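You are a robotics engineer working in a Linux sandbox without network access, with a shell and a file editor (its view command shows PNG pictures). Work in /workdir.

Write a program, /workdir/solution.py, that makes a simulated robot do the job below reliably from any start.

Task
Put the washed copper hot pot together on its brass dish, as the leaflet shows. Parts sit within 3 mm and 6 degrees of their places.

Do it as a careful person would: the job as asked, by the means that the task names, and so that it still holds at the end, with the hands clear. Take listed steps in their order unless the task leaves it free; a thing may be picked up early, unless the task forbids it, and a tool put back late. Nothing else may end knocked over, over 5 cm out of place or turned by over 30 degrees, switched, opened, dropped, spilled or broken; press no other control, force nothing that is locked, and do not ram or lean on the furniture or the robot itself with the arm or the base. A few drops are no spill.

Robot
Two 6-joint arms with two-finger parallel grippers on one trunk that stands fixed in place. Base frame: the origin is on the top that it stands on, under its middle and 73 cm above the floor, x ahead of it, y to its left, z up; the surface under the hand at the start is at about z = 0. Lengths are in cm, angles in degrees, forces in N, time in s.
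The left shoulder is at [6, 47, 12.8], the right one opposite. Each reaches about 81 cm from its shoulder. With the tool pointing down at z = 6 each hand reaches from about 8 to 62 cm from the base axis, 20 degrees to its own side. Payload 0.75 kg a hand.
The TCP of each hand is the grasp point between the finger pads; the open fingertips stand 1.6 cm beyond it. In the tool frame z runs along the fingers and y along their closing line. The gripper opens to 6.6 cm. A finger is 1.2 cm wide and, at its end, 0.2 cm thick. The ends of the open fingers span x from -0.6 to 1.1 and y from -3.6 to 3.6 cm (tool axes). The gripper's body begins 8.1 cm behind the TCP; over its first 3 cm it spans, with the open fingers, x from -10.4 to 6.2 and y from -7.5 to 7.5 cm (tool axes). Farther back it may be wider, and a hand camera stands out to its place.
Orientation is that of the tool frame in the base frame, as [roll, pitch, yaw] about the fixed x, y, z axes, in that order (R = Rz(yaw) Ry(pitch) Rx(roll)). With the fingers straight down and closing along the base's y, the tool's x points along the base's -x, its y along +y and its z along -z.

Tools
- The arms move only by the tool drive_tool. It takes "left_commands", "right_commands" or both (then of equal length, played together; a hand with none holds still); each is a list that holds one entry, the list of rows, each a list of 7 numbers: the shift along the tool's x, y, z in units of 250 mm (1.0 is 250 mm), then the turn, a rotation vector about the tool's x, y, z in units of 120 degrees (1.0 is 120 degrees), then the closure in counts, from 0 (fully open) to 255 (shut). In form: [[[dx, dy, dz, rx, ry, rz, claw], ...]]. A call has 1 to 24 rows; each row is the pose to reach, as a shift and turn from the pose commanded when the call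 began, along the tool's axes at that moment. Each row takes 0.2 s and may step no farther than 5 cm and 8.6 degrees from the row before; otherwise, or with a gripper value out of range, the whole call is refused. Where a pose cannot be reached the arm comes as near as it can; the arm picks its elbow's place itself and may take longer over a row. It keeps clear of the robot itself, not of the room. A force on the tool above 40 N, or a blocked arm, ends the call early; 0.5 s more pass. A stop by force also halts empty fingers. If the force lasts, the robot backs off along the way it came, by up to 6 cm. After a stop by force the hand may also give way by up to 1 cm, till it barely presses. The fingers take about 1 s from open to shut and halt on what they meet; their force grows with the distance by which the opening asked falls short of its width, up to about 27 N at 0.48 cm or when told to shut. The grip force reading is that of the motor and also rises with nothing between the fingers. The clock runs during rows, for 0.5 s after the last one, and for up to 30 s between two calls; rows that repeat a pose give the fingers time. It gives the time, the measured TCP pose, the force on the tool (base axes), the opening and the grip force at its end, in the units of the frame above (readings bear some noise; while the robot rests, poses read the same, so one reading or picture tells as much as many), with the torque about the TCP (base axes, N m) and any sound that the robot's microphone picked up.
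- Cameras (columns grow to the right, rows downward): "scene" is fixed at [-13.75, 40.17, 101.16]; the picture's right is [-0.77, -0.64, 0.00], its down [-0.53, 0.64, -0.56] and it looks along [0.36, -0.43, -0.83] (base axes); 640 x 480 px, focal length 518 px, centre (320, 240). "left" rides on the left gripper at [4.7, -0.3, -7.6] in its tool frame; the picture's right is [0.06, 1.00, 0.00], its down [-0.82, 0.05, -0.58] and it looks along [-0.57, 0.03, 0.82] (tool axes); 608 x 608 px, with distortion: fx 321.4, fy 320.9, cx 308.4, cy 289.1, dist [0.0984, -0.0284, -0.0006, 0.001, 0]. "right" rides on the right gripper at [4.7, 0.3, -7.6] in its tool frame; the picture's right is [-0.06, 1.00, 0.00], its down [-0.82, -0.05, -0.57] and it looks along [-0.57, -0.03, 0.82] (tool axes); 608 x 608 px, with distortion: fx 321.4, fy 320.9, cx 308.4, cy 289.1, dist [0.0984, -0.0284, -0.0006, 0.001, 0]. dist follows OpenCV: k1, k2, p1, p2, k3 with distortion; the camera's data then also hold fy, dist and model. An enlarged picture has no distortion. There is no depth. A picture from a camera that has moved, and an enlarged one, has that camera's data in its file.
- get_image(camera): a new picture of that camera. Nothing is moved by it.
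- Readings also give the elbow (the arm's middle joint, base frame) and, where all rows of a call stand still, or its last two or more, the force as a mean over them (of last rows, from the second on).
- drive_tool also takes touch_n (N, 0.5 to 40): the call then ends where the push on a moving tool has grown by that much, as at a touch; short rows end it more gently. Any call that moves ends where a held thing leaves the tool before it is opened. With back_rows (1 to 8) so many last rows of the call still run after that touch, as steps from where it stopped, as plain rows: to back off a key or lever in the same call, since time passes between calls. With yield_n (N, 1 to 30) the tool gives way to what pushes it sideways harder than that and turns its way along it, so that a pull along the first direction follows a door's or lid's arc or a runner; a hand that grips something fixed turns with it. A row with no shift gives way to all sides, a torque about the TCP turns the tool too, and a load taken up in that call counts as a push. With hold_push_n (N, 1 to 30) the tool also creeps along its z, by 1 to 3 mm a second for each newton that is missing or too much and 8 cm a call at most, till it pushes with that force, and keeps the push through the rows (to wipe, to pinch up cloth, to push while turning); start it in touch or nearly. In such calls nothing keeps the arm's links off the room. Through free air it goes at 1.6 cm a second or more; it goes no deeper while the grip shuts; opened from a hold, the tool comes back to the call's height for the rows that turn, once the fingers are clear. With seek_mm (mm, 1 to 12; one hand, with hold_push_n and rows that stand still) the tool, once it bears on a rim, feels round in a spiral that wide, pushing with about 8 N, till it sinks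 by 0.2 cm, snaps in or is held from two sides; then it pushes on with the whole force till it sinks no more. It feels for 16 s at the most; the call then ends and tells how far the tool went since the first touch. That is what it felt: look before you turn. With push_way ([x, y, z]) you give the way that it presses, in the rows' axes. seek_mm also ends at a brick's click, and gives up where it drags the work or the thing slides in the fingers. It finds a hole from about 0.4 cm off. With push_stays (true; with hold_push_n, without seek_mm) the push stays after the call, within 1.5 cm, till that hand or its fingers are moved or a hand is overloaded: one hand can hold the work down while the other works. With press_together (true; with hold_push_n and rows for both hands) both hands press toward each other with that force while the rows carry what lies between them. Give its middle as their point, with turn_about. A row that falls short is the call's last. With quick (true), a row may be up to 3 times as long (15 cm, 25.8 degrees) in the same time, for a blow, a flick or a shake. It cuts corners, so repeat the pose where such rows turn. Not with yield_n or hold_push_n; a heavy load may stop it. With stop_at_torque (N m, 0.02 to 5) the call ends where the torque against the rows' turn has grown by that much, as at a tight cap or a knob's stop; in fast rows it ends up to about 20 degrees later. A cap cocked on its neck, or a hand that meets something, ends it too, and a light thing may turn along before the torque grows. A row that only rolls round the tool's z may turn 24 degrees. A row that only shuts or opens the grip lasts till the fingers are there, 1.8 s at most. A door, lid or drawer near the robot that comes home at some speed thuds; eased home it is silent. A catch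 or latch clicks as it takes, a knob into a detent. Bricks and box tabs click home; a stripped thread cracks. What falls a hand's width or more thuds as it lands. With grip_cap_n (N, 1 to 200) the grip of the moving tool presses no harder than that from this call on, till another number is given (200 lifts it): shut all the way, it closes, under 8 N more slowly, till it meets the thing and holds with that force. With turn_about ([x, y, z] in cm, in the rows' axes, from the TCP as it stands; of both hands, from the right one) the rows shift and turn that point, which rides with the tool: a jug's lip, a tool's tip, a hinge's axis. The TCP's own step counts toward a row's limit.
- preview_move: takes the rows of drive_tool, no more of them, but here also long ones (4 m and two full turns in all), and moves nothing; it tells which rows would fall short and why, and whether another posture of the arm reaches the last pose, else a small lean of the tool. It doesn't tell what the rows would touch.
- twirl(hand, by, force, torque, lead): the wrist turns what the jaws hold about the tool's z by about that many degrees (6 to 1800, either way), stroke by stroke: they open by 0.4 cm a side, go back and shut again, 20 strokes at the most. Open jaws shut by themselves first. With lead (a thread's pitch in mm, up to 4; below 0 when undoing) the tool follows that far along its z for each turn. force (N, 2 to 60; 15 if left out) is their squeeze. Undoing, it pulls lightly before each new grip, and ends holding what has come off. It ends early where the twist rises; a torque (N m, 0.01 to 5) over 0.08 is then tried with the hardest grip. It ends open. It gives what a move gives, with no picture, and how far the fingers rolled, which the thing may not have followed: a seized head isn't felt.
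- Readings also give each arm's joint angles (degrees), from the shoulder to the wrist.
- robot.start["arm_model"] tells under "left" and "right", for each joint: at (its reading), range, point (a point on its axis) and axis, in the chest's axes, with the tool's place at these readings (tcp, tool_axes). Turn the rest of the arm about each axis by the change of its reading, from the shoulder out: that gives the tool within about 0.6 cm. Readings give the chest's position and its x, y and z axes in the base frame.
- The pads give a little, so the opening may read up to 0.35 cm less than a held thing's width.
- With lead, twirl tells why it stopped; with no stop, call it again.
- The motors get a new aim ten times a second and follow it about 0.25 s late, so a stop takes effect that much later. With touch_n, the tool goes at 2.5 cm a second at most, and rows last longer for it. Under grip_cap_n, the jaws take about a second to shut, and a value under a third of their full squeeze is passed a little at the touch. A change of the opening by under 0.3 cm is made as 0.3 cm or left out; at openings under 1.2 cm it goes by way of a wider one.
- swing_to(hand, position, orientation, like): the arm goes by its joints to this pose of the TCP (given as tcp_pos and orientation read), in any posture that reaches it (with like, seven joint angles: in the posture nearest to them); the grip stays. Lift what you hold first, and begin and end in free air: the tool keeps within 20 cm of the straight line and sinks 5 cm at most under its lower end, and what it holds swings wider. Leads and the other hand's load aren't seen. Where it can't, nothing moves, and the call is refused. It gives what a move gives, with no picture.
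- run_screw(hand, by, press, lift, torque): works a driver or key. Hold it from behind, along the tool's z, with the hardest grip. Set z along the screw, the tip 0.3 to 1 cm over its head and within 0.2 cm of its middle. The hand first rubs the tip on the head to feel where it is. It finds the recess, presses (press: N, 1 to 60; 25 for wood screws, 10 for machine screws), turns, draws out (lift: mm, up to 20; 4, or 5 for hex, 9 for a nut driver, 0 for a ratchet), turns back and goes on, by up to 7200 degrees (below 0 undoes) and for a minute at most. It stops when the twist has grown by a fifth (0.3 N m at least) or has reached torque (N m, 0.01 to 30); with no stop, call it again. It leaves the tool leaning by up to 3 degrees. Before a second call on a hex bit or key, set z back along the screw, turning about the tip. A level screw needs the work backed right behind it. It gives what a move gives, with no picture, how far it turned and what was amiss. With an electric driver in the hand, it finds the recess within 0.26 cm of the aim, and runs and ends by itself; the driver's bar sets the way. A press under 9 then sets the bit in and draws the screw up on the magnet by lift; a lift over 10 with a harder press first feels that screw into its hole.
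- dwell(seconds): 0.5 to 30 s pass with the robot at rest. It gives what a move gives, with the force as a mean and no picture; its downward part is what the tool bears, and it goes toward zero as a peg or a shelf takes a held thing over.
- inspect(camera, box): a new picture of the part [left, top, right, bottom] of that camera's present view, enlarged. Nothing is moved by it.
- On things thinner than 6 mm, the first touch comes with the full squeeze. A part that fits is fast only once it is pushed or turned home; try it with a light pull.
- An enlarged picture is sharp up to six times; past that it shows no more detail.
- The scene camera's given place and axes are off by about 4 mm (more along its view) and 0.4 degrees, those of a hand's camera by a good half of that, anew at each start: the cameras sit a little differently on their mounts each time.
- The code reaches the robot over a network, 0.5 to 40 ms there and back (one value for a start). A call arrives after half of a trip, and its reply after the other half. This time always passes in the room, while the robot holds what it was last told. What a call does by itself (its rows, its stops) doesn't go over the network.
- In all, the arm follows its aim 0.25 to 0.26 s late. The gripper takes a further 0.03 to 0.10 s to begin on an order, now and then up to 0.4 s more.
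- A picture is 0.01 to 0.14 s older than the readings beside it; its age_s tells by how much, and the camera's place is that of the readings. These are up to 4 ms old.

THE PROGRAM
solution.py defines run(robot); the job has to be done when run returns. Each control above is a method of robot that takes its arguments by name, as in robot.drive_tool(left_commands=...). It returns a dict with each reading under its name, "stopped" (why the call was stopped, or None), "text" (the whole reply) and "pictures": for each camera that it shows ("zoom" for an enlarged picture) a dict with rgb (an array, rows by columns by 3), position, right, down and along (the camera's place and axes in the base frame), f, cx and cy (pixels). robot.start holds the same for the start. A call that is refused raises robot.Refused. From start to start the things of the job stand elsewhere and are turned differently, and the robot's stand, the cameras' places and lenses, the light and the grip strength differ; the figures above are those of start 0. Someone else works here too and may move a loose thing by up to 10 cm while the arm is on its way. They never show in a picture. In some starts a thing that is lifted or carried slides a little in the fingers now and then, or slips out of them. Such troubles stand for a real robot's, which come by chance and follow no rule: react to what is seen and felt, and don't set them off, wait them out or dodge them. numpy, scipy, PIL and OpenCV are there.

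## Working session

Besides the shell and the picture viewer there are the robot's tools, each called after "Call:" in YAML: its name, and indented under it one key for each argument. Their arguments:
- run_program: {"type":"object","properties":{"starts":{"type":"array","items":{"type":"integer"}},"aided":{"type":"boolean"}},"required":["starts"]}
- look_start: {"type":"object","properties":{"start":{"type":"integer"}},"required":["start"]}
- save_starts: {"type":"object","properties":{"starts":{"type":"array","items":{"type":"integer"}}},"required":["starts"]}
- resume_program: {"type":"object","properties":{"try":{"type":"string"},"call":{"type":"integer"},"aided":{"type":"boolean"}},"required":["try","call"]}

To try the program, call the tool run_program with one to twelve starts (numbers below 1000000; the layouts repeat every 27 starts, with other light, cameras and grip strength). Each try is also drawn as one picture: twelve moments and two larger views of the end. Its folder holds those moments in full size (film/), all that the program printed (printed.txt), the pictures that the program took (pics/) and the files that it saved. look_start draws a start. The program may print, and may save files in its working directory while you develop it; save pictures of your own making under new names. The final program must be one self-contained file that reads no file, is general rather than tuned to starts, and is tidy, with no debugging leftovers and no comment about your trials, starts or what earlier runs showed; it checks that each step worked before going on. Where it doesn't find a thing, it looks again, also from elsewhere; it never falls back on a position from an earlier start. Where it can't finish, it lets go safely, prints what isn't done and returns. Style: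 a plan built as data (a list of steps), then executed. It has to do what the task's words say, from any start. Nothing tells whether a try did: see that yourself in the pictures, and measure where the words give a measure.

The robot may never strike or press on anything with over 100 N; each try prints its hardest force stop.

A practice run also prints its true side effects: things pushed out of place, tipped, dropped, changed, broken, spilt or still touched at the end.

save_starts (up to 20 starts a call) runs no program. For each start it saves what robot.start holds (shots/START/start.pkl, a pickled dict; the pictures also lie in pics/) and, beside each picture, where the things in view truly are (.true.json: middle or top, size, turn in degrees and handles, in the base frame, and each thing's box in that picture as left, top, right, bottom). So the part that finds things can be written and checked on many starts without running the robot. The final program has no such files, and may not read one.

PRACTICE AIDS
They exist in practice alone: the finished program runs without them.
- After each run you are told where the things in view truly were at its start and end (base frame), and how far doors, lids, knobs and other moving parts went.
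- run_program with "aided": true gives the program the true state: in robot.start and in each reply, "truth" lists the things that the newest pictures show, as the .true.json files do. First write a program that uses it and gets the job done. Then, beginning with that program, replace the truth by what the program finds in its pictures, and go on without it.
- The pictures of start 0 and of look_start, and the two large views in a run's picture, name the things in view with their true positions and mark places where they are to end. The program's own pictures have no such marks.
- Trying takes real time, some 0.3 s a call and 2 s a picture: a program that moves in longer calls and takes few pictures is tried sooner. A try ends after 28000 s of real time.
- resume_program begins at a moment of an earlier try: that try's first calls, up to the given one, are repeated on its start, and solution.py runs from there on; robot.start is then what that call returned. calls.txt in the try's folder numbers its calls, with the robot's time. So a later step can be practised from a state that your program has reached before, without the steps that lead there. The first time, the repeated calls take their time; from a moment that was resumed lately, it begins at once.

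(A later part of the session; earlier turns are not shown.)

```bash
cd /workdir; cat src/30_vision.py src/35_search.py src/40_belief.py
```

```text
# ---------------------------------------------------------------- vision

def camera_pose(data):
    return pose(Rotation.from_matrix(np.c_[data["right"], data["down"], data["along"]]).as_matrix(), data["position"])


class Picture:
    """A pinhole picture with its camera's pose as the robot reads it."""

    def __init__(self, data):
        self.pose = camera_pose(data)
        self.focal = np.array([data["f"], data.get("fy", data["f"])], float)
        self.centre = np.array([data["cx"], data["cy"]], float) - 0.5
        self.rgb = np.ascontiguousarray(data["rgb"], np.uint8)
        if data.get("dist") is not None:
            K, cropped = (np.r_[np.c_[np.diag(self.focal * k), self.centre], [[0, 0, 1]]] for k in (1, 1.1))
            self.rgb = cv2.undistort(self.rgb, K, np.asarray(data["dist"], float), None, cropped)
            self.focal *= 1.1
        self.size = np.array(self.rgb.shape[1::-1])
        self.smooth = cv2.GaussianBlur(self.rgb.astype(np.float32), (0, 0), 0.9)
        self.dx, self.dy = (cv2.Sobel(self.smooth, cv2.CV_32F, i, 1 - i, scale=1 / 8) for i in (1, 0))
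        coarse = self.smooth[::4, ::4].reshape(-1, 3) + 3
        self.white = np.median(coarse[coarse.sum(axis=1) >= np.percentile(coarse.sum(axis=1), 65)], axis=0)
        self.maps = {}
        self.grain = max(0.15, float(np.median(norm(self.dx[::3, ::3], axis=2))))

    def project(self, points):
        """Pixels of points given in the camera's frame."""
        return points[..., :2] / np.maximum(points[..., 2:], 0.5) * self.focal + self.centre

    def inside(self, pixels, border=3):
        return np.all((pixels > border) & (pixels < self.size - 1 - border), axis=-1)

    @staticmethod
    def sample(image, pixels):
        pixels = pixels.astype(np.float32)
        return cv2.remap(image, pixels[..., 0], pixels[..., 1], cv2.INTER_LINEAR)

    def tints(self, pixels):
        """Redness, yellowness and lightness against the picture's white."""
        r, g, b = np.moveaxis(np.log((self.sample(self.smooth, pixels) + 3) / self.white), -1, 0)
        return r - g, g - b, (r + g + b) / 3

    def peaks(self, pixels, normals, reach):
        """Strength (0 to 1) and exact offset of the edges that cross each pixel's normal."""
        offsets = np.arange(-reach - 1, reach + 2)
        line = pixels[:, None] + offsets[:, None] * normals[:, None]
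        sides = normals[:, None, ::-1] * [1, -1]
        dx, dy = (sum(self.sample(d, line + k * sides) for k in (-2, 0, 2)) / 3 for d in (self.dx, self.dy))
        nx, ny = normals.T[:, :, None, None]
        across, lengthwise = norm(dx * nx + dy * ny, axis=2), norm(dx * ny - dy * nx, axis=2)
        before, here, after = across[:, :-2], across[:, 1:-1], across[:, 2:]
        floor = 1.5 * self.grain + 0.012 * self.sample(self.smooth, line[:, 1:-1]).mean(axis=2)
        clear = np.maximum(here - 2.0 * lengthwise[:, 1:-1] - 0.5 * floor, 0)
        strength = clear / (clear + floor) * ((here > before) & (here >= after))
        exact = offsets[1:-1] + (0.5 * (after - before) / np.maximum(2 * here - before - after, 1e-6)).clip(-0.5, 0.5)
        return strength, exact


def screened(points, eye, screens):
    """Which points are hidden from the eye by any of those (body, pose)."""
    hidden = np.zeros(len(points), bool)
    for screen, S in screens:
        if not hidden.all():
            hidden[~hidden] = screen.hides(apply(inv(S), points[~hidden]), apply(inv(S), eye))
    return hidden


def outline(picture, camera, shape, T, screens=(), count=420):
    """The visible edge points of a shape at T: pixels, normals, their motion per step of T, and their share."""
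    view = inv(camera) @ T
    eye = inv(view)[:3, 3]
    gap = max(shape.radius * 22 / count, 3 * view[2, 3] / picture.focal[0])
    points, tangents = shape.edges(eye, gap)
    local = apply(view, points)
    pixels = picture.project(local)
    seen = picture.inside(pixels) & (local[:, 2] > 2)
    seen[seen] = ~screened(apply(T, points[seen]), camera[:3, 3], screens)
    points, tangents, local, pixels = points[seen], tangents[seen], local[seen], pixels[seen]
    way = unit(picture.project(local + 0.01 * tangents @ view[:3, :3].T) - pixels)
    normals = way[:, ::-1] * [1, -1]
    rate = normals * picture.focal / local[:, 2:]
    shift = np.c_[rate, -(rate * local[:, :2]).sum(axis=1) / local[:, 2]] @ camera[:3, :3].T
    return pixels, normals, np.c_[shift, np.cross(points @ T[:3, :3].T, shift)], seen.sum() / max(len(seen), 1)


class Fit(NamedTuple):
    """A shape's pose in one picture, as seen from the assumed camera pose."""
    T: np.ndarray
    info: np.ndarray = np.zeros((6, 6))
    support: float = 0.0    # how well its visible edges lie on those of the picture
    count: int = 0          # the number of visible edge points
    share: float = 0.0      # their share of all that face the camera

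    def good(self, need=0.3):
        return self.support > need and self.count >= 25


def pull(strength, exact, motion, step, width):
    """Weight and offset of the edge that draws each point, after the points moved by step."""
    pulls = strength * np.exp(-0.5 * ((exact - (motion @ step)[:, None]) / width) ** 2)
    best = pulls.argmax(axis=1)
    rows = np.arange(len(best))
    return pulls[rows, best], exact[rows, best]


def climb(strength, exact, motion, prior, mean, step, widths):
    for width in widths:
        weight, offset = pull(strength, exact, motion, step, width)
        weighted = motion.T * weight / (2 * width) ** 2
        step = np.linalg.solve(weighted @ motion + prior, weighted @ offset + prior @ mean)
    return step


def search(strength, motion, mean, cov, reach, rng):
    """Steps that put many points on edges, by sampling that narrows down round the best ones."""
    rows = np.arange(len(motion))[::max(1, len(motion) // 160)]
    root, prior = np.linalg.cholesky(cov), inv(cov)
    steps = np.vstack([np.zeros(6), mean, mean + rng.normal(size=(1500, 6)) @ root.T])
    widest = max(1.5, reach / 9)
    for width in np.geomspace(widest, 1.2, 5):
        field = (gaussian_filter1d(strength[rows], width, axis=1) * width * 2.5).clip(0, 1)
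        at = np.rint(steps @ motion[rows].T + reach).clip(0, 2 * reach).astype(int)
        score = field[np.arange(len(rows)), at].mean(axis=1)
        score -= 0.004 * np.einsum("ni,ij,nj->n", steps - mean, prior, steps - mean)
        best = steps[np.argsort(-score)[:40]]
        near = np.linalg.cholesky(inv(motion[rows].T @ motion[rows] / len(rows) / (0.6 * width) ** 2 + 3 * prior))
        steps = np.vstack([best, np.repeat(best, 25, axis=0) + rng.normal(size=(1000, 6)) @ near.T])
    return best[[0, 4, 12, 30]]


def fit(picture, camera, shape, guess, cov, screens=(), scales=(1, 0.4, 0)):
    """Lays the shape's edges on those of the picture, near the guess with that covariance."""
    rng, prior, T = np.random.default_rng(0), inv(cov), guess
    for scale in scales:
        pixels, normals, motion, share = outline(picture, camera, shape, T, screens)
        if len(pixels) < 12:
            return Fit(guess)
        if shape.round:
            motion[:, 3:] -= np.outer(motion[:, 3:] @ T[:3, 2], T[:3, 2])
        mean = step_between(T, guess)
        wander = np.sqrt(np.einsum("ni,ij,nj->n", motion, cov, motion).mean())
        reach = int(np.clip(3 * wander * scale + 6, 6, 60))
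        strength, exact = picture.peaks(pixels, normals, reach)
        starts = [np.zeros(6)]
        if scale:
            starts += list(search(strength, motion, mean * (scale == 1), cov * scale ** 2, reach, rng))
        steps = [climb(strength, exact, motion, prior, mean, s, (2, 1.5, 1.2, 1, 1, 1)) for s in starts]
        step = max(steps, key=lambda s: pull(strength, exact, motion, s, 1.0)[0].mean()
                   - 0.004 * (s - mean) @ prior @ (s - mean))
        T = nudged(T, step)
    weight = pull(strength, exact, motion, step, 1.0)[0]
    return Fit(T, motion.T * weight @ motion / 2.0 ** 2, float(weight.mean()), len(weight), share)


def edge_maps(picture, level):
    """For eight directions, how well each pixel of the shrunken picture lies on an edge across it."""
    if level not in picture.maps:
        scale = 2 ** (-level / 2)
        small = cv2.resize(picture.rgb.astype(np.float32), None, fx=scale, fy=scale, interpolation=cv2.INTER_AREA)
        small = cv2.GaussianBlur(small, (0, 0), 0.7)
        dx, dy = (cv2.Sobel(small, cv2.CV_32F, i, 1 - i, scale=1 / 8) for i in (1, 0))
        floor = 2 * picture.grain * scale + 0.02 * small.mean(axis=2)
        maps = []
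        for c, s, _ in about(2, np.arange(8) * 22.5)[..., 0].astype(np.float32):
            across, lengthwise = norm(dx * c + dy * s, axis=2), norm(dx * s - dy * c, axis=2)
            beside = [cv2.warpAffine(across, np.float32([[1, 0, k * c], [0, 1, k * s]]), across.shape[::-1]) for k in (-1, 1)]
            clear = np.maximum(across - 1.5 * lengthwise - 0.5 * floor, 0) * (across >= np.maximum(*beside))
            lines = (3.2 * cv2.GaussianBlur(clear / (clear + floor), (0, 0), 1.1)).clip(0, 1)
            maps.append(np.pad(lines - 0.6 * cv2.GaussianBlur(lines, (0, 0), 4), 60))
        picture.maps[level] = maps
    return picture.maps[level]


def scan(picture, camera, shape, rests, floor, allowed):
    """Slides the shape's edges over the picture, in each resting turn. Returns (score, pose) of the likely places."""
    eye, found = camera[:3, 3], []

    def resting(pixel, R):
        ray = camera[:3, :3] @ np.r_[(pixel - picture.centre) / picture.focal, 1]
        height = floor - ((shape.skin - shape.middle) @ R[2]).min()
        depth = (height - eye[2]) / min(ray[2], -1e-3)
        return pose(R, eye + depth * ray - R @ shape.middle), depth

    cells = np.ceil(picture.size / picture.focal / 0.26).astype(int)
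    size = picture.size / cells
    for cell in product(*map(range, cells)):
        middle = (np.array(cell) + 0.5) * size
        T, depth = resting(middle, np.eye(3))
        zoom = picture.focal[0] / max(depth, 1e-3)
        if not 8 < depth < 2.3 * eye[2] or zoom * shape.radius < 7 or not allowed(T[:3, 3], 0.3 * depth):
            continue
        level = max(0, int(round(2 * np.log2(zoom * shape.radius ** 0.75 / 11))))
        scale, maps = 2 ** (-level / 2), edge_maps(picture, level)
        low = np.floor((middle - size / 2) * scale).astype(int)
        width, height = np.minimum(np.ceil(size * scale).astype(int) + 1, np.array(maps[0].shape[::-1]) - 120 - low)
        for R in rests:
            view = inv(camera) @ resting(middle, R)[0]
            points, tangents = shape.edges(inv(view)[:3, 3], 3.5 / (zoom * scale))
            pixels = picture.project(apply(view, points))
            way = picture.project(apply(view, points + 0.01 * tangents)) - pixels
            bins = np.rint(np.degrees(np.arctan2(way[:, 0], -way[:, 1])) / 22.5).astype(int) % 8
            corners = np.rint((pixels - middle) * scale).astype(int).clip(-60, 60) + low + 60
            score = sum(maps[k][v:v + height, u:u + width] for k, (u, v) in zip(bins, corners)) / len(bins)
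            rows, columns = np.nonzero((score >= cv2.dilate(score, np.ones((11, 11)))) & (score > 0.13))
            for i in np.argsort(-score[rows, columns])[:5]:
                T = resting((low + [columns[i], rows[i]] + 0.5) / scale - 0.5, R)[0]
                if allowed(apply(T, shape.middle), 0):
                    found.append((float(score[rows[i], columns[i]]), T))
    return sorted(found, key=lambda item: -item[0])


def likeness(picture, camera, kind, found, screens):
    """From 0 to 1, how surely a fit shows a part of that kind: by its edges, its silhouette and its colour."""
    shape, look, view = SHAPES[kind], LOOKS[kind], inv(camera) @ found.T
    if found.share < 0.45:
        return 0.0
    eye, depth = inv(view)[:3, 3], apply(view, shape.middle)[2]

    def rays(where):
        return np.c_[(where - picture.centre) / picture.focal, np.ones(len(where))]

    def covered(where):
        return shape.hides(apply(inv(view), rays(where) * (depth + 2 * shape.span)), eye)

    pixels, normals, motion, _ = outline(picture, camera, shape, found.T, screens)
    rim = covered(pixels + 1.5 * normals) != covered(pixels - 1.5 * normals)
    low, high = pixels.min(axis=0, initial=np.inf), pixels.max(axis=0, initial=0)
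    if rim.sum() < 10:
        return 0.0
    silhouette = pull(*picture.peaks(pixels[rim], normals[rim], 4), motion[rim], np.zeros(6), 1.3)[0].mean()
    grid = low + (high - low) * np.array(list(product(np.linspace(-0.2, 1.2, 22), repeat=2)))
    grid = grid[picture.inside(grid) & ~screened(apply(camera, rays(grid) * depth), camera[:3, 3], screens)]
    within = covered(grid)
    if min(within.sum(), (~within).sum()) < 10:
        return 0.0
    red, yellow, light = (tint[0] for tint in picture.tints(grid[None]))
    matches = {"brass": (yellow > 0.3) & (yellow > 1.7 * red), "copper": (red > 0.22) & (yellow < 1.7 * red),
               "black": (np.hypot(red, yellow) < 0.25) & (light < np.percentile(light[~within], 70) - 0.25)}
    score = (found.support + silhouette) / 2 * min(1, matches[look.colour][within].mean() / look.share)
    if look.plain:
        radius, height = look.plain
        face = np.vstack(Lathe.rings([(radius * k, height) for k in (0.3, 0.7, 1)], 0.5)[0])
        shade = np.log(picture.sample(picture.smooth, picture.project(apply(view, face))[None])[0].mean(axis=1) + 3)
        score *= np.mean(abs(shade - np.median(shade)) < 0.25)
    return score


def handle_yaw(picture, camera, shape, T, screens):
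    """By how many degrees the brass handles stand off where T has them, or None if the picture leaves that open."""
    yaws, eye, along = np.arange(-90, 90), camera[:3, 3], np.linspace(0.15, 1, 7)[:, None]
    turned = T @ pose(about(2, yaws))
    points = apply(turned, np.vstack([a + along * (b - a) for a, b in shape.bars]))
    ends = apply(turned, np.repeat(shape.bars[:, 0], len(along), axis=0))
    across = 0.65 * unit(np.cross(points - ends, eye - points))
    pixels = picture.project(apply(inv(camera), [points, points + across, points - across]))
    seen = picture.inside(pixels).all(axis=0)
    seen[seen] = ~screened(points[seen], eye, screens + [(shape, T)])
    red, yellow, _ = np.array([picture.tints(each) for each in pixels]).swapaxes(0, 1)
    brass = yellow - 1.5 * red
    ridge = ((brass[0] - brass[1:].max(axis=0)) / 0.25).clip(0, 1) * (yellow[0] > np.maximum(0.15, 1.4 * red[0]))
    score = gaussian_filter1d((seen * (ridge - 0.2)).sum(axis=1), 1.5, mode="wrap")
    best = score.argmax()
    before, here, after = score.take(best + np.arange(-1, 2), mode="wrap")
    if here < 8 + score[abs(wrap(yaws - yaws[best], 180)) > 15].max(initial=0):
        return None
    return yaws[best] + 0.5 * (after - before) / max(2 * here - before - after, 1e-6)


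# ---------------------------------------------------------------- belief

class Belief:
    """One Gaussian over the errors of all frames: cameras, joints and things."""

    def __init__(self):
        self.cov, self.frames = np.zeros((0, 0)), []

    def enrol(self, frame):
        self.frames.append(frame)
        self.cov = np.pad(self.cov, (0, 6))
        return slice(len(self.cov) - 6, len(self.cov))

    @staticmethod
    def relation(frame, viewer):
        """How a step of the frame, as the viewer sees it, depends on the errors."""
        return frame.dependence() - lever(frame.T[:3, 3] - viewer.T[:3, 3]) @ viewer.dependence()

    def doubt(self, frame, viewer):
        H = self.relation(frame, viewer)
        return H @ self.cov @ H.T

    def learn(self, frame, viewer, prior, step, info):
        """Takes in that the frame was seen a step away from where it was expected with that prior."""
        gain = self.cov @ self.relation(frame, viewer).T @ inv(prior)
        self.update(gain, step, prior - inv(inv(prior) + info))

    def impose(self, frame, step, noise, viewer=None):
        """Takes in that the frame lies a step away, on the table or as the viewer sees it."""
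        H = self.relation(frame, viewer) if viewer else frame.dependence()
        total = H @ self.cov @ H.T + noise
        self.update(self.cov @ H.T @ inv(total), step, total)

    def update(self, gain, step, shrink):
        self.cov -= gain @ shrink @ gain.T
        self.cov = (self.cov + self.cov.T) / 2
        for each in self.frames:
            each.correct(gain[each.slot] @ step)


class Frame:
    """A pose that rides on a parent frame, or on the table, and whose error is part of the belief."""

    def __init__(self, belief, local, cov, parent=None):
        self.belief, self.slot = belief, belief.enrol(self)
        self.reset(local, cov, parent)

    def reset(self, local, cov, parent=None):
        self.local, self.parent = local, parent
        self.loosen(cov, keep=0)

    def loosen(self, cov, keep=1):
        self.belief.cov[self.slot] *= keep
        self.belief.cov[:, self.slot] *= keep
        self.belief.cov[self.slot, self.slot] += cov

    @property
    def T(self):
        return self.parent.T @ self.local if self.parent else self.local

    def spin(self, degrees):
        """Turns the frame about its own z and leaves what rides on it in place."""
        self.local = self.local @ pose(about(2, degrees))
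        for each in self.belief.frames:
            if each.parent is self:
                each.local = pose(about(2, -degrees)) @ each.local

    def freedom(self):
        return np.eye(6)

    def correct(self, step):
        self.local = nudged(self.local, step)

    def dependence(self):
        J, R = np.zeros((6, len(self.belief.cov))), np.eye(3)
        if self.parent:
            P = self.parent.T
            R = P[:3, :3]
            J = lever(R @ self.local[:3, 3]) @ self.parent.dependence()
        J[:, self.slot] += np.kron(np.eye(2), R) @ self.freedom()
        return J
```

```bash
cd /workdir; cat src/50_arm.py src/70_sight.py
```

```text
# ---------------------------------------------------------------- arms

OPEN = 6.6
FINGERTIP = np.array([0.28, 0, 1.6])
DOWN = np.diag([-1.0, 1.0, -1.0])
FLANGE = about(1, 90)
JOINT_RANGE = np.array([[-135, 135], [-70, 70], [16, 158], [-110, 110], [15, 123], [-171, 171]], float)
JOINT_OFFSETS = np.array([1.2, 0.8, 1.0, 2.5, 1.5, 3.0])
JOINT_PLAY = np.array([0.27, 1.6, -0.65, 0.22, 0.45, 0.25])
FADE = (1, 0.85, 0.85, 0.65, 0.65, 0.35, 0.35, 0, 0)
SLACK = spread(0.15, 0.35)
FINGER = np.array([(x, y, z) for z, xs, thick in ((1.6, (-0.25, 0.8), 0.2), (-4.5, (-1.3, 2.1), 2.7), (-8.1, (-1.4, 2.0), 2.6))
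                   for x in xs for y in (0, thick)])
FINGER_BALLS = np.array([(-0.05, 0.12, 1.35, 0.25), (0.6, 0.12, 1.35, 0.25), (-0.05, 0.35, 0.4, 0.45), (0.65, 0.35, 0.4, 0.45),
                         (-0.05, 0.6, -0.9, 0.65), (0.75, 0.6, -0.9, 0.65), (0, 0.95, -2.6, 1.0), (0.8, 0.95, -2.6, 1.0),
                         (0.3, 1.3, -5.0, 2.0), (0.3, 1.3, -7.3, 2.0)])
HAND_BALLS = np.array([(x, y, -10.2, 2.8) for x in (-4, 0, 3.6) for y in (-5, 0, 5)]
                      + [(-8.2, y, -10.4, 3.0) for y in (-2.5, 2.5)]
                      + [(5.2, 0, -8.8, 2.6), (-7, 0, -14, 3.8), (0, 0, -14, 4.8), (0, 0, -18, 4.5)])
LINK_BALLS = np.array([(0.5, 0, 4.5), (0.75, 0, 4.5), (1, 0, 5), (1, 0.2, 4), (1, 0.4, 4), (1, 0.6, 4), (1, 0.8, 4), (1, 1, 4.5)])


class Linkage(Frame):
    """An arm's six joints, in degrees. Their errors are the offsets of the true angles from the read ones."""

    def __init__(self, belief, lengths, parent):
        super().__init__(belief, np.eye(4), np.diag(JOINT_OFFSETS ** 2), parent)
        self.lengths, self.read, self.offsets = lengths, np.zeros(6), np.zeros(6)

    def forward(self, q):
        """The tool's pose, the elbow and the wrist, from the shoulder."""
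        q = np.moveaxis(q, -1, 0)
        upper = about(2, q[0]) @ about(1, q[1])
        fore = upper @ about(1, q[2] - 90)
        hand = fore @ about(0, q[3]) @ about(1, q[4]) @ about(0, q[5])
        elbow = upper[..., 2] * self.lengths[0]
        wrist = elbow + fore[..., 0] * self.lengths[1]
        return pose(hand @ FLANGE, wrist + hand[..., 0] * self.lengths[2]), elbow, wrist

    def inverse(self, T):
        def arccos(value):
            return np.degrees(np.arccos(np.clip(value, -1, 1)))

        def arctan(y, x):
            return np.degrees(np.arctan2(y, x))

        a, b, c = self.lengths
        wrist = T[..., :3, 3] - c * T[..., :3, 2]
        d = norm(wrist, axis=-1)
        azimuth = arctan(wrist[..., 1], wrist[..., 0])
        shoulder = arccos(wrist[..., 2] / d) - arccos((a * a + d * d - b * b) / (2 * a * d))
        bend = arccos((d * d - a * a - b * b) / (2 * a * b))
        M = (about(2, azimuth) @ about(1, shoulder + bend - 90)).swapaxes(-1, -2) @ T[..., :3, :3] @ FLANGE.T
        return np.stack([azimuth, shoulder, bend, arctan(M[..., 1, 0], -M[..., 2, 0]), arccos(M[..., 0, 0]),
                         arctan(M[..., 0, 1], M[..., 0, 2])], -1)

    def freedom(self):
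        return step_between(self.local, self.forward(self.read + self.offsets + 0.01 * np.eye(6))[0]).T / 0.01

    def correct(self, step):
        self.offsets = self.offsets + step
        self.local = self.forward(self.read + self.offsets)[0]


class Arm:
    """Drives one hand to true poses, making up for the joints' offsets and friction."""

    def __init__(self, robot, belief, side):
        self.robot, self.side, self.held = robot, side, None
        start, model = robot.start, robot.start["arm_model"][side]
        points = np.array([model["point"][i] for i in (1, 3, 5)] + [model["tcp"]])
        self.shoulder = pose(p=points[0] + start["chest position"])
        self.base = Frame(belief, self.shoulder, spread(0.4, 0.3))
        self.joints = Linkage(belief, norm(np.diff(points, axis=0), axis=1), self.base)
        self.tool = Frame(belief, np.eye(4), SLACK, self.joints)
        self.note(start)
        self.mount = inv(self.reading) @ camera_pose(start["pictures"][side])
        self.camera = Frame(belief, self.mount, spread(0.2, 0.25), self.tool)
        self.aim, self.sag, self.trials, self.claw = self.joints.read, np.zeros(6), 0, 0

    def note(self, reply):
        """Takes in the readings of a reply."""
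        R = Rotation.from_euler("xyz", reply[self.side + "_orientation"], degrees=True).as_matrix()
        self.reading, self.opening = pose(R, reply[self.side + "_tcp_pos"]), reply[self.side + "_opening"]
        read = self.joints.inverse(inv(self.shoulder) @ self.reading)
        keep = np.exp(-norm(read - self.joints.read) / 30)
        self.tool.local = nudged(np.eye(4), keep * step_between(np.eye(4), self.tool.local))
        self.tool.loosen((1 - keep ** 2) * SLACK, keep)
        self.joints.read = read
        self.joints.correct(0)

    def solve(self, poses):
        """The joint readings at which the tool truly has those poses."""
        return self.joints.inverse(inv(self.base.T) @ poses @ inv(self.tool.local)) - self.joints.offsets

    @property
    def bend(self):
        """The bend of the elbow that suits the hand's load."""
        return self.held.grip.bend if self.held else BEND

    @staticmethod
    def stretch(q, bend):
        return ((bend - q[..., 2]).clip(0) / 6) ** 2

    def strain(self, q, bend=BEND):
        """How awkward a posture is, the more so with less bend in the elbow; infinite beyond the joints' ranges."""
        room = np.minimum(q - JOINT_RANGE[:, 0], JOINT_RANGE[:, 1] - q)
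        cost = (6 * np.exp(-room.clip(0) / [5, 5, 14, 15, 9, 10])).sum(axis=-1) + (abs(q[..., 3]) + abs(q[..., 5])) / 200
        return np.where((room > 0).all(axis=-1), cost + self.stretch(q, bend), np.inf)

    def overstretched(self, q):
        """Whether the elbow is so straight that its friction would stop the arm with what it holds."""
        return q[..., 2] < (self.bend - 24 if self.held else JOINT_RANGE[2, 0])

    def balls(self, q, opening):
        """Centres and radii of spheres round the fingers, the hand and the links, in that order."""
        T, elbow, wrist = self.joints.forward(q + self.joints.offsets)
        finger = FINGER_BALLS + [0, opening / 2, 0, 0]
        hand = np.vstack([finger, finger * [1, -1, 1, 1], HAND_BALLS])
        links = LINK_BALLS[:, :1] * elbow[..., None, :] + LINK_BALLS[:, 1:2] * (wrist - elbow)[..., None, :]
        centres = apply(self.base.T, np.concatenate([apply(T, hand[:, :3]), links], axis=-2))
        return centres, np.r_[hand[:, 3], LINK_BALLS[:, 2]]

    def body(self, first=0):
        return Balls(np.column_stack(self.balls(self.joints.read, self.opening))[first:])

    def fingers(self):
        return [(Block((FINGER + [0, self.opening / 2, 0]) * [1, side, 1]), self.tool.T) for side in (1, -1)]

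    def send(self, aims):
        """Plays joint aims as rows and returns whether they ran through. Raises if the hand lost what it held."""
        rows = inv(self.joints.forward(self.aim)[0]) @ self.joints.forward(aims)[0]
        rows = np.c_[rows[:, :3, 3] / 25, np.degrees(turn_of(rows[:, :3, :3])) / 120]
        commands = [[[*map(float, row), self.claw] for row in rows]]
        try:
            reply = self.robot.drive_tool(**{self.side + "_commands": commands})
        except self.robot.Refused as refusal:
            raise Trouble(f"a move of the {self.side} arm was refused: {refusal}")
        self.note(reply)
        short = "out of reach" in reply["text"]
        self.aim = self.joints.read if short or reply["stopped"] else aims[-1]
        if self.held and not self.holds(self.held):
            raise Trouble(f"the {self.held.name} left the fingers")
        if short:
            raise Trouble(f"a pose was out of the {self.side} arm's reach")
        return not reply["stopped"]

    def holds(self, thing):
        return abs(self.opening - thing.grip.width) < 0.3

    @staticmethod
    def effort(steps):
        """The number of brisk rows that steps take."""
        return np.maximum(norm(steps[..., :3], axis=-1) / 3.0, np.degrees(norm(steps[..., 3:], axis=-1)) / 5.5)

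    def play(self, path, tremor=0, stalls=3):
        """Sends joint angles with sag and tremor added. Goes on more calmly after a stop that friction explains."""
        tremor = np.broadcast_to(tremor, len(path))
        aims = np.vstack([self.aim, path + self.sag + np.outer(tremor, JOINT_PLAY)])
        poses = self.joints.forward(aims)[0]
        counts = np.ceil(self.effort(step_between(poses[:-1], poses[1:])) / 1.5).clip(1).astype(int)
        aims = np.array([a + (b - a) * (k + 1) / n for a, b, n in zip(aims, aims[1:], counts) for k in range(n)])
        if not all(map(self.send, np.array_split(aims, -(-len(aims) // 24)))):
            if not stalls or self.joints.read[2] > self.bend + 5:
                raise Trouble(f"the {self.side} arm was stopped on its way")
            reached = norm(path - self.joints.read, axis=1).argmin()
            self.play(path[reached:], tremor[reached:] / 2, stalls - 1)

    def follow(self, poses):
        """Goes through true tool poses, one a row."""
        for part in np.array_split(self.solve(poses), -(-len(poses) // 22)):
            self.play(part)
            lag, self.trials = self.aim - self.joints.read, 0
            self.sag = self.sag.clip(lag - abs(JOINT_PLAY), lag + abs(JOINT_PLAY)).clip(-4, 4)

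    def line(self, goal, pace):
        step = step_between(self.tool.T, goal)
        count = int(self.effort(step) / pace) + 1
        return nudged(self.tool.T, np.outer(np.arange(1, count + 1) / count, step))

    def glide(self, goal, pace):
        """A slow straight move with a fading tremor, which keeps friction from holding the joints off their aims."""
        path = self.solve(self.line(goal, pace))
        tremor = np.r_[np.ones(len(path) - 1), FADE]
        tremor[-2::-2] *= -1
        self.play(path[np.arange(len(tremor)).clip(0, len(path) - 1)], tremor)

    def settle(self, goal, point=(0, 0, 0), within=0.1, tries=6):
        """Closes in on a pose through free air, learning the sag, until that point of the tool is in place."""
        for _ in range(tries):
            miss = apply(goal, point) - apply(self.tool.T, point)
            twist = np.degrees(norm(step_between(self.tool.T, goal)[3:]))
            if self.trials and norm(miss[:2]) < within and abs(miss[2]) < 2.5 * within and twist < 0.3 + 5 * within:
                return
            self.glide(goal, 0.25)
            self.trials += 1
            self.sag = (self.sag + (self.aim - self.joints.read - self.sag) / min(self.trials, 2)).clip(-4, 4)

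    def height_over(self, goal):
        return self.tool.T[2, 3] - goal[2, 3]

    def grip(self, opening):
        claw = int(round(255 * (1 - min(opening, OPEN) / OPEN)))
        if claw != self.claw or opening - self.opening > 0.3:
            self.claw = claw
            self.play(self.aim[None] - self.sag)


# ---------------------------------------------------------------- looking

def rests(kind, fallen):
    """The turns in which a part may rest: standing, leaning on the board's edge, or after a fall."""
    if not SHAPES[kind].round:
        return about(2, np.arange(0, 360, 20))
    if fallen:
        return np.vstack([about(2, np.arange(0, 360, 20)) @ about(1, 90), about(2, YAWS[::3]) @ about(1, 24)])
    return about(1, np.array(LOOKS[kind].tilts))


def on_table(point, margin):
    return -margin - 5 < point[0] < 56 + margin and abs(point[1]) < 78 + margin


class Sight:
    """Takes pictures and brings what they show into the belief. A camera is named by its arm, or None."""

    def __init__(self, robot, belief, planner):
        self.robot, self.belief, self.planner = robot, belief, planner
        self.scene = Frame(belief, camera_pose(robot.start["pictures"]["scene"]), spread(0.55, 0.4))
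        for arm in planner.arms:
            if arm.opening > OPEN - 0.1:
                picture = self.wrap(arm, robot.start["pictures"][arm.side])
                self.measure(picture, arm.tool, FINGER_EDGES, spread(0.02, 0.1), [], need=0.5)

    def wrap(self, arm, data):
        picture = Picture(data)
        read = arm.reading @ arm.mount if arm else camera_pose(self.robot.start["pictures"]["scene"])
        picture.arm, picture.eye, picture.offset = arm, arm.camera if arm else self.scene, inv(read) @ picture.pose
        return picture

    def snap(self, arm, centre=None, radius=0):
        """A picture, enlarged round a sphere if one is given."""
        name = arm.side if arm else "scene"
        lens, box = self.robot.start["pictures"][name], None
        size = np.array(lens["rgb"].shape[1::-1])
        if centre is not None:
            local = apply(inv((arm.camera if arm else self.scene).T), centre)
            ray = local[:2] / max(local[2], 1)
            k1, k2 = lens.get("dist", (0, 0))[:2]
            middle = ray * (1 + k1 * (ray @ ray) + k2 * (ray @ ray) ** 2) * lens["f"] + [lens["cx"], lens["cy"]]
            half = max(radius / max(local[2], 1) * lens["f"] * np.sqrt(1 + ray @ ray), size.min() / 12)
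            if half < 0.36 * size.min() or not arm:
                half = min(half, 0.3 * size.max()) * size / size.max() if not arm else half
                middle = middle.clip(half, size - half)
                box = [float(v) for v in (*(middle - half), *(middle + half))]
        try:
            reply = self.robot.inspect(camera=name, box=box) if box else self.robot.get_image(camera=name)
        except self.robot.Refused as refusal:
            raise Trouble(f"a picture of the {name} camera was refused: {refusal}")
        return self.wrap(arm, reply["pictures"]["zoom" if box else name])

    def screens(self, viewer, *skip):
        """Whatever may stand between that camera and a thing."""
        screens = [(thing.shape, thing.T) for thing in self.planner.known(*skip)]
        for arm in self.planner.arms:
            screens += arm.fingers() + ([] if arm is viewer else [(arm.body(2 * len(FINGER_BALLS)), np.eye(4))])
        return screens

    def measure(self, picture, frame, shape, blur, screens, need=0.3, scales=(1, 0.4, 0), learn=True):
        prior = self.belief.doubt(frame, picture.eye) + blur
        found = fit(picture, picture.eye.T @ picture.offset, shape, frame.T, prior, screens, scales)
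        if learn and found.good(need):
            self.belief.learn(frame, picture.eye, prior, step_between(frame.T, found.T), found.info)
        return found

    def track(self, picture, thing, jump=None, **options):
        """Fits a thing near where it is believed to be, or a jump away if it clearly fits better there."""
        ray = thing.middle - picture.eye.T[:3, 3]
        blur = spread(0.012 + 0.3 * norm(ray) / picture.focal[0], 0.35)
        blur[:3, :3] += np.outer(ray, ray) * (0.02 / thing.shape.radius) ** 2
        screens = self.screens(picture.arm, thing)
        if jump is not None:
            near, far = (self.measure(picture, thing, thing.shape, blur + k * jump, screens, learn=False) for k in (0, 1))
            if far.good(0.36) and far.share > 0.25 and near.support < 0.8 * far.support:
                thing.loosen(jump)
        found = self.measure(picture, thing, thing.shape, blur, screens, **options)
        if thing.kind == "pot" and found.good() and not thing.parent:
            self.gauge(picture, thing, least=5)
        return found

    def gauge(self, picture, pot, least):
        """Turns the pot as its handles show, if they are off by at least so much. Returns whether they were seen."""
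        yaw = handle_yaw(picture, picture.eye.T @ picture.offset, pot.shape, pot.T, self.screens(picture.arm, pot))
        if yaw is not None and abs(yaw) >= least:
            pot.local = pot.local @ pose(about(2, yaw))
            pot.loosen(spread(0, 0, 10))
            self.belief.impose(pot, np.zeros(6), spread(100, 1000, 0.5), picture.eye)
        return yaw is not None

    def review(self, picture, *skip, **options):
        """Tracks the known things in a picture, those that look largest first. Returns their fits."""
        view = inv(picture.eye.T @ picture.offset)
        places = {thing: apply(view, thing.middle) for thing in self.planner.known(*skip)}
        things = [thing for thing, p in places.items() if 4 < p[2] and picture.inside(picture.project(p), 0)]
        things.sort(key=lambda thing: norm(places[thing]) / thing.shape.radius)
        return {thing: self.track(picture, thing, **options) for thing in things}

    def matches(self, picture, kind, floor, fallen, allowed):
        """(likeness, pose from the camera) of the places where the picture may show a part of that kind."""
        camera, shape, screens = picture.eye.T @ picture.offset, SHAPES[kind], self.screens(picture.arm)
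        tried, rated = [], []
        for _, T in scan(picture, camera, shape, rests(kind, fallen), floor, allowed):
            middle = apply(T, shape.middle)
            if len(tried) < 8 and sum(norm(middle - other) < 1.5 for other in tried) < 1 + fallen \
                    and not screened(middle[None] + UP, camera[:3, 3], screens)[0]:
                tried.append(middle)
                found = fit(picture, camera, shape, T, spread((0.4, 0.4, 0.35), 7 if shape.radius < 5 else 2, 12), screens)
                rated.append((likeness(picture, camera, kind, found, screens), inv(picture.eye.T) @ found.T))
        return rated

    def discover(self, pictures, floor=0.6, fallen=False, allowed=on_table):
        """Takes up the lost things that the pictures surely show, the large ones first."""
        for large in True, False:
            kinds = sorted({thing.kind for thing in self.planner.lost() if (thing.shape.radius > 5) == large})
            rated = [(*match, kind, picture) for kind in kinds for picture in pictures
                     for match in self.matches(picture, kind, floor, fallen, allowed)]
            for score, view, kind, picture in sorted(rated, key=lambda item: -item[0]):
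                T = picture.eye.T @ view
                thing = next((each for each in self.planner.lost() if each.kind == kind), None)
                if not thing or score < LOOKS[kind].sure:
                    continue
                rivals = [each for each in self.planner.known() if not each.parent and not thing.dropped
                          and norm((each.middle - apply(T, thing.shape.middle))[:2]) < max(each.core, thing.core)]
                if all(large and each.shape.radius < 5 for each in rivals):
                    for each in rivals:
                        each.known = False
                    self.adopt(picture, thing, T)

    def adopt(self, picture, thing, T):
        cov = spread((8, 8, 0.45), 6 if thing.shape.radius < 5 else 2, 10)
        thing.reset(T, cov)
        thing.known, thing.dropped, thing.in_scene = True, False, picture.arm is None
        self.track(picture, thing, scales=(0, 0))
        if thing.kind == "dish":
            tilt = turn_of(swing(thing.T[:3, 2], UP))
            self.belief.impose(thing, np.r_[0, 0, BOARD - thing.T[2, 3], tilt], spread((100, 100, 0.04), 0.15, 1000))
```

```bash
cd /workdir; cat src/60_world.py
```

```text
# ---------------------------------------------------------------- planning

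BOARD = 0.8
LEANS = np.array([-20, -10, 0, 10, 20, 30, 40, 50, 65, 80])
YAWS = np.arange(0, 360, 15)
RELAY_COST = 14.0
FIXTURES = [(Shape([Lathe([(0, 0), (wide, 0), (wide, foot), (thin, foot), (thin, high), (0, high)])]), pose(p=(x, y, 0)))
            for x, y, wide, foot, thin, high in ((-3, 0, 6.5, 7, 3.5, 60), (6, 47, 11.4, 8.8, 5, 16), (6, -47, 11.4, 8.8, 5, 16))]


class Thing(Frame):
    def __init__(self, belief, name):
        super().__init__(belief, np.eye(4), spread(1, 1))
        self.name, self.kind = name, name.split()[0]
        self.known = self.dropped = self.in_scene = False
        self.shape, self.grip = SHAPES[self.kind], GRIPS.get(self.kind)
        self.core = 0.45 * np.ptp(self.shape.skin[:, 1])
        if self.grip:
            grip, sides = self.grip, (1, -1) if self.grip.wall else (0,)
            self.leans, side = np.array(list(product(LEANS, sides)), float).T
            sine, cosine = np.sin(np.radians(self.leans)), np.cos(np.radians(self.leans))
            pinch = np.c_[0 * side, grip.wall * side, grip.low + 0.5 * abs(sine) + grip.deep * cosine]
            tools = pose(about(1, -self.leans) @ DOWN, pinch) @ pose(p=grip.deep * UP - FINGERTIP)
            self.grasps = pose(about(2, YAWS), (*grip.at, 0)) @ tools[:, None]

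    @property
    def middle(self):
        return apply(self.T, self.shape.middle)

    @property
    def last(self):
        """Where it was last known to be, if it ever was."""
        return self.middle if self.local[:3, 3].any() else None

    def spun(self, yaw):
        """A turn of the thing about the point where it is gripped."""
        pivot = pose(p=(*self.grip.at, 0))
        return pivot @ pose(about(2, yaw)) @ inv(pivot)


def distance_from(obstacles, points):
    return np.min([shape.distance(apply(inv(T), points)) for shape, T in obstacles], axis=0)


def clearance(points, obstacles):
    """Distance from the table, from the leaflet that leans behind the work, from the robot and from the obstacles."""
    leaflet = 0.94 * (54.5 + 0.35 * points[..., 2] - points[..., 0])
    return np.min([points[..., 2], leaflet, distance_from(obstacles + FIXTURES, points)], axis=0)


def by_yaw(table):
    """A table of grasp costs, for each yaw that the thing might have."""
    return np.array([np.roll(table, -k, axis=-1) for k in range(len(YAWS))])


def cheapest(table):
    return np.unravel_index(table.argmin(), table.shape)


class Planner:
    """Chooses arms, grasps, viewpoints and routes that keep clear of everything known."""

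    def __init__(self, arms, things):
        self.arms, self.things = arms, things
        self.chance, self.setbacks, self.tried = np.random.default_rng(0), 0, []

    def known(self, *skip):
        stack = self.things["dish"].known
        return [thing for thing in self.things.values()
                if thing.known and thing not in skip and (stack or not isinstance(thing.parent, Thing))]

    def lost(self):
        return [thing for thing in self.things.values() if not thing.known]

    def obstacles(self, *skip):
        """What the arms keep clear of. That includes the stack while its dish is being searched for."""
        return [(thing.shape, thing.T) for thing in self.things.values() if thing.known and thing not in skip]

    def other(self, arm):
        return self.arms[arm is self.arms[0]]

    def grasp_costs(self, thing, T, hover, obstacles=None):
        """The cost of holding the thing at T, and at a hover from there, by arm, lean and yaw of the grasp."""
        obstacles = self.obstacles(thing) if obstacles is None else obstacles
        fingers, tables = 2 * len(FINGER_BALLS), []
        for arm in self.arms:
            cost = (np.where(thing.leans > 0, thing.leans / 28, thing.leans / 12) ** 2)[:, None] + 0 * YAWS
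            for shift in hover, np.zeros(3):
                q = arm.solve(shifted(T @ thing.grasps, shift))
                cost = cost + arm.strain(q, thing.grip.bend + 2 * self.setbacks) / 2
            usable = np.isfinite(cost)
            if usable.any():
                centres, radii = arm.balls(q[usable], thing.grip.room)
                room = clearance(centres, obstacles)
                room[:, fingers:] = np.minimum(room[:, fingers:], thing.shape.distance(apply(inv(T), centres[:, fingers:]))) - 0.8
                room -= radii
                cost[usable] += np.where(room.min(axis=1) > 0.1, (1.5 * np.exp(-room.clip(0) / 0.6)).sum(axis=1), np.inf)
                own = distance_from(FIXTURES, arm.balls(q[usable], OPEN)[0]) - radii
                cost[usable] += 8 * (1.3 - own.min(axis=1)).clip(0)
            tables.append(cost)
        return np.array(tables)

    def source_costs(self, thing, T=None):
        return self.grasp_costs(thing, thing.T if T is None else T, 6 * UP)

    def seat_costs(self, thing, step, seat, obstacles=None):
        return self.grasp_costs(thing, seat, seat[:3, :3] @ [0, step.aside, step.high + 1], obstacles)

    @staticmethod
    def transfer_cost(source, target):
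        return min((source + target).min(), source.min() + target.min() + 1.5 * RELAY_COST)

    def lid_costs(self, pot):
        """For each yaw of the pot at that pose, how hard the lids are to put on."""
        steps = [step for step in PLAN if step.yaw is not None]
        lids = [self.things[step.part] for step in steps]
        sources, costs = [self.source_costs(lid) for lid in lids], []
        for T in pot @ pose(about(2, YAWS)):
            target = self.seat_costs(lids[0], steps[0], T @ pose(p=steps[0].rise * UP), [(SHAPES["pot"], T)])
            costs.append([self.transfer_cost(source, target) for source in sources])
        costs = np.minimum(costs, 200)
        return (costs + np.roll(costs[:, ::-1], len(YAWS) // 2, axis=0)).min(axis=1)

    def free_spots(self, thing):
        """Poses on the board where the thing has room, each with a cost for how cramped it is in each yaw."""
        grid = product(np.arange(20 + thing.shape.radius * 0.6, 48, 4), np.arange(-32, 33, 4), [BOARD])
        prism = np.vstack([thing.shape.skin * [1, 1, 0] + height * UP for height in (1, 4, 8)])
        prisms, obstacles = apply(thing.spun(YAWS), prism), self.obstacles(thing)
        for spot in np.array(list(grid)) - [*thing.grip.at, 0]:
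            room = distance_from(obstacles, prisms + spot).min(axis=1)
            if room.max() > 1.2:
                yield pose(p=spot), np.where(room > 1.2, 5 * (3 - room).clip(0), np.inf)

    def resting_place(self, arm):
        """Where the arm can set down what it holds."""
        thing = arm.held
        free = list(self.free_spots(thing))
        if not free:
            raise Trouble(f"no room to set the {thing.name} down")
        spots, cramped = zip(*free)
        places = np.concatenate([spot @ thing.spun(YAWS) for spot in spots])
        tools = places @ inv(thing.local)
        q = arm.solve(tools)
        cost = arm.strain(q) + arm.strain(arm.solve(shifted(tools, 4 * UP)), thing.grip.bend)
        cost += np.concatenate(cramped) + self.setbacks * self.chance.random(len(q))
        cost += 0.1 * norm(places[:, :3, 3] - thing.T[:3, 3], axis=1)
        centres, radii = arm.balls(q, thing.grip.room)
        cost += 30 * (0.5 - (clearance(centres, self.obstacles(thing)) - radii).min(axis=1)).clip(0)
        if np.isinf(cost.min()):
            raise Trouble(f"no place to set the {thing.name} down")
        return places[cost.argmin()]

    def hemmed_in(self, arm):
        centres, radii = arm.balls(arm.joints.read, arm.opening)
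        everything = [(thing.shape, thing.T) for thing in self.things.values()]
        return (clearance(centres, everything) - radii).min() < 4

    def leg(self, thing, step, seat):
        """Arm, grasp and the thing's pose at the end of its next move, and whether that is its seat.

        Where no grasp suits both ends, the thing is first set down on a free spot."""
        source = self.source_costs(thing)
        for arm, tool in self.tried:
            alike = ((thing.T @ thing.grasps)[..., :3, :3] * tool[:3, :3]).sum(axis=(2, 3)) - 3
            source[self.arms.index(arm)] += 5 * np.exp(3 * alike)
        extra = np.zeros(len(YAWS)) if step.yaw is None else np.where(YAWS, np.inf, 0)
        if thing.kind == "pot":
            extra = self.lid_costs(seat)
        targets = by_yaw(self.seat_costs(thing, step, seat)) + (extra - extra.min())[:, None, None, None]
        k, a, *grasp = index = cheapest(source + targets)
        best = (source + targets)[index], (self.arms[a], thing.grasps[tuple(grasp)], seat @ thing.spun(YAWS[k]), True)
        onward = targets.min(axis=0)
        if best[0] > source.min() + onward.min() + RELAY_COST:
            for spot, cramped in self.free_spots(thing):
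                between = by_yaw(self.source_costs(thing, spot))
                total = source + between + (between + onward).min(axis=(1, 2, 3), keepdims=True)
                total += RELAY_COST + cramped[:, None, None, None] + 0.03 * norm(spot[:3, 3] - thing.T[:3, 3])
                k, a, *grasp = index = cheapest(total)
                if total[index] < best[0]:
                    best = total[index], (self.arms[a], thing.grasps[tuple(grasp)], spot @ thing.spun(YAWS[k]), False)
        if not np.isfinite(best[0]):
            raise Trouble(f"no arm can move the {thing.name} from where it lies")
        return best[1]

    def hover(self, arm, thing, tool, clear):
        """A pose short of the grasp from which the arm's camera has the thing well in view."""
        up, back = np.array(list(product(clear + np.arange(1.5, 10, 1.5), range(-3, 13, 3)))).T
        hovers = shifted(tool, np.outer(up, UP) - np.outer(back, tool[:3, 2] * [1, 1, 0]))
        q = arm.solve(hovers)
        centres, radii = arm.balls(q, OPEN)
        ahead = unit(apply(inv(hovers @ arm.camera.local), thing.middle[None]))[:, 0, 2]
        cost = arm.strain(q) + 30 * (1 - ahead) + 0.6 * abs(up - clear - 6)
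        cost += 10 * (1.5 - (clearance(centres, self.obstacles()) - radii).min(axis=1)).clip(0)
        return hovers[cost.argmin()]

    def vantages(self, arm, target, distance, elevation, screens, baseline=None):
        """Tool poses from which the arm's camera looks at the target past its own fingers, the best first."""
        home = heading(arm.shoulder[:3, 3] - target)
        azimuth, slope, away = np.array(list(product(home + np.arange(-105, 106, 15), elevation + np.arange(-10, 31, 10),
                                                     distance * np.array([0.85, 1, 1.2, 1.45, 1.8])))).T
        back = (about(2, azimuth) @ about(1, -slope))[..., 0]
        right = unit(np.cross(back, UP))
        cameras = pose(np.stack([right, np.cross(right, back), -back], -1) @ about(0, -22), target + away[:, None] * back)
        tools = cameras @ inv(arm.camera.local)
        q = arm.solve(tools)
        cost = arm.strain(q) + 4 * away / distance + ((slope - elevation) / 15) ** 2
        if baseline is not None:
            cost += 3 * (back @ baseline) ** 2
        usable = np.flatnonzero(np.isfinite(cost))
        centres, radii = arm.balls(q[usable], OPEN)
        room = clearance(centres, self.obstacles(arm.held) + [(self.other(arm).body(), np.eye(4))]) - radii
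        usable = usable[room.min(axis=1) > 4.5]
        usable = usable[np.argsort(cost[usable])[:60]]
        marks = target + np.vstack([np.zeros(3), 2 * np.eye(3), -2 * np.eye(3)[:2]])
        for i in usable:
            cost[i] += 12 * screened(marks, cameras[i, :3, 3], screens).mean()
        return tools[usable[np.argsort(cost[usable])]]

    def route(self, arm, goal):
        """Tool poses to the goal, round the shoulder. A held thing goes upright and as low as is clear."""
        held, shoulder = arm.held, arm.shoulder[:3, 3]
        upright = DOWN
        if held:
            axis = held.local[:3, 2]
            upright = about(1, np.degrees(np.arctan2(-axis[0], -axis[2]))) @ DOWN

        def polar(T):
            azimuth = heading(T[:3, 3] - shoulder)
            M = about(2, -azimuth) @ T[:3, :3] @ upright.T
            tilt = swing(UP, M[:, 2])
            return np.array([norm((T[:3, 3] - shoulder)[:2]), azimuth, T[2, 3], heading((tilt.T @ M)[:, 0]), *turn_of(tilt)[:2]])

        def poses(stops):
            radius, azimuth, height, spin = stops.T[:4]
            R = about(2, azimuth)
            return pose(R @ turn(np.c_[stops[:, 4:], 0 * spin]) @ about(2, spin) @ upright,
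                        R[..., 0] * radius[:, None] + np.c_[np.tile(shoulder[:2], (len(spin), 1)), height])

        def between(stops, places):
            return np.array([np.interp(places, np.arange(len(stops)), column) for column in stops.T]).T

        def bends(end, height, pull):
            inner = end - [pull, 0, 0, 0, 0, 0]
            return [end, inner + [0, 0, max(height - end[2], 0), 0, 0, 0], inner + [0, 0, height - end[2], 0, 0, 0]]

        def cost(stops):
            T = poses(stops)
            rows = arm.effort(step_between(T[:-1], T[1:]))
            if not held:
                return rows.sum()
            above = ((stops[1:, 2] + stops[:-1, 2]) / 2 - lowest).clip(0)
            return rows @ (1 + 0.25 * above) + arm.stretch(arm.solve(T), arm.bend - 8).max()

        first, last = polar(arm.tool.T), polar(goal)
        lowest = BOARD + 2.8 - (apply(held.local, held.shape.skin) @ upright[2]).min() if held else 17.0
        options = [np.array(bends(first, height, a) + bends(last, height, b)[::-1])
                   for height, a, b in product(lowest + np.array([0, 2, 4, 7, 10, 14, 18, 23]), *[(0, 6, 13, 22, -8)] * 2)]
        if not held or norm(goal[:3, 3] - arm.tool.T[:3, 3]) < 15:
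            options.append(np.array([first, last]))
        options.sort(key=cost)
        obstacles, partner = self.obstacles(held), self.other(arm).body()
        for margin, stops in product((2.6, 1.5, 0.7, 0.3)[:3 + (self.setbacks > 1)], options):
            places = np.linspace(0, len(stops) - 1, 16 * len(stops))
            T = poses(between(stops, places))
            gone = np.r_[0, np.cumsum(arm.effort(step_between(T[:-1], T[1:])) + 1e-6)]
            pace = 0.65 if held else 1.0
            share = np.linspace(0, 1, int(gone[-1] / pace * 1.3) + 3)
            along = gone[-1] * (share - 0.1 * np.sin(2 * np.pi * share) / np.pi)
            T = poses(between(stops, np.interp(along, gone, places)))
            q = arm.solve(T)
            excess = np.maximum(JOINT_RANGE[:, 0] - q, q - JOINT_RANGE[:, 1])
            if (excess > np.maximum(excess[0], excess[-1]).clip(0) + 3).any() or abs(np.diff(q, axis=0)).max() > 25:
                continue
            centres, radii = arm.balls(q, arm.opening)
            if held:
                centres = np.concatenate([centres, apply(T @ held.local, held.shape.skin)], axis=1)
                radii = np.r_[radii, np.zeros(len(held.shape.skin))]
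            room = (np.minimum(clearance(centres, obstacles), partner.distance(centres) - 1.5) - radii).min(axis=1)
            need = np.minimum(margin, np.minimum(room[0] + 0.5 * along, room[-1] + 0.5 * (gone[-1] - along)) - 0.3)
            if (room >= need).all():
                return T[1:]
        raise Trouble(f"no clear way for the {arm.side} arm")
```

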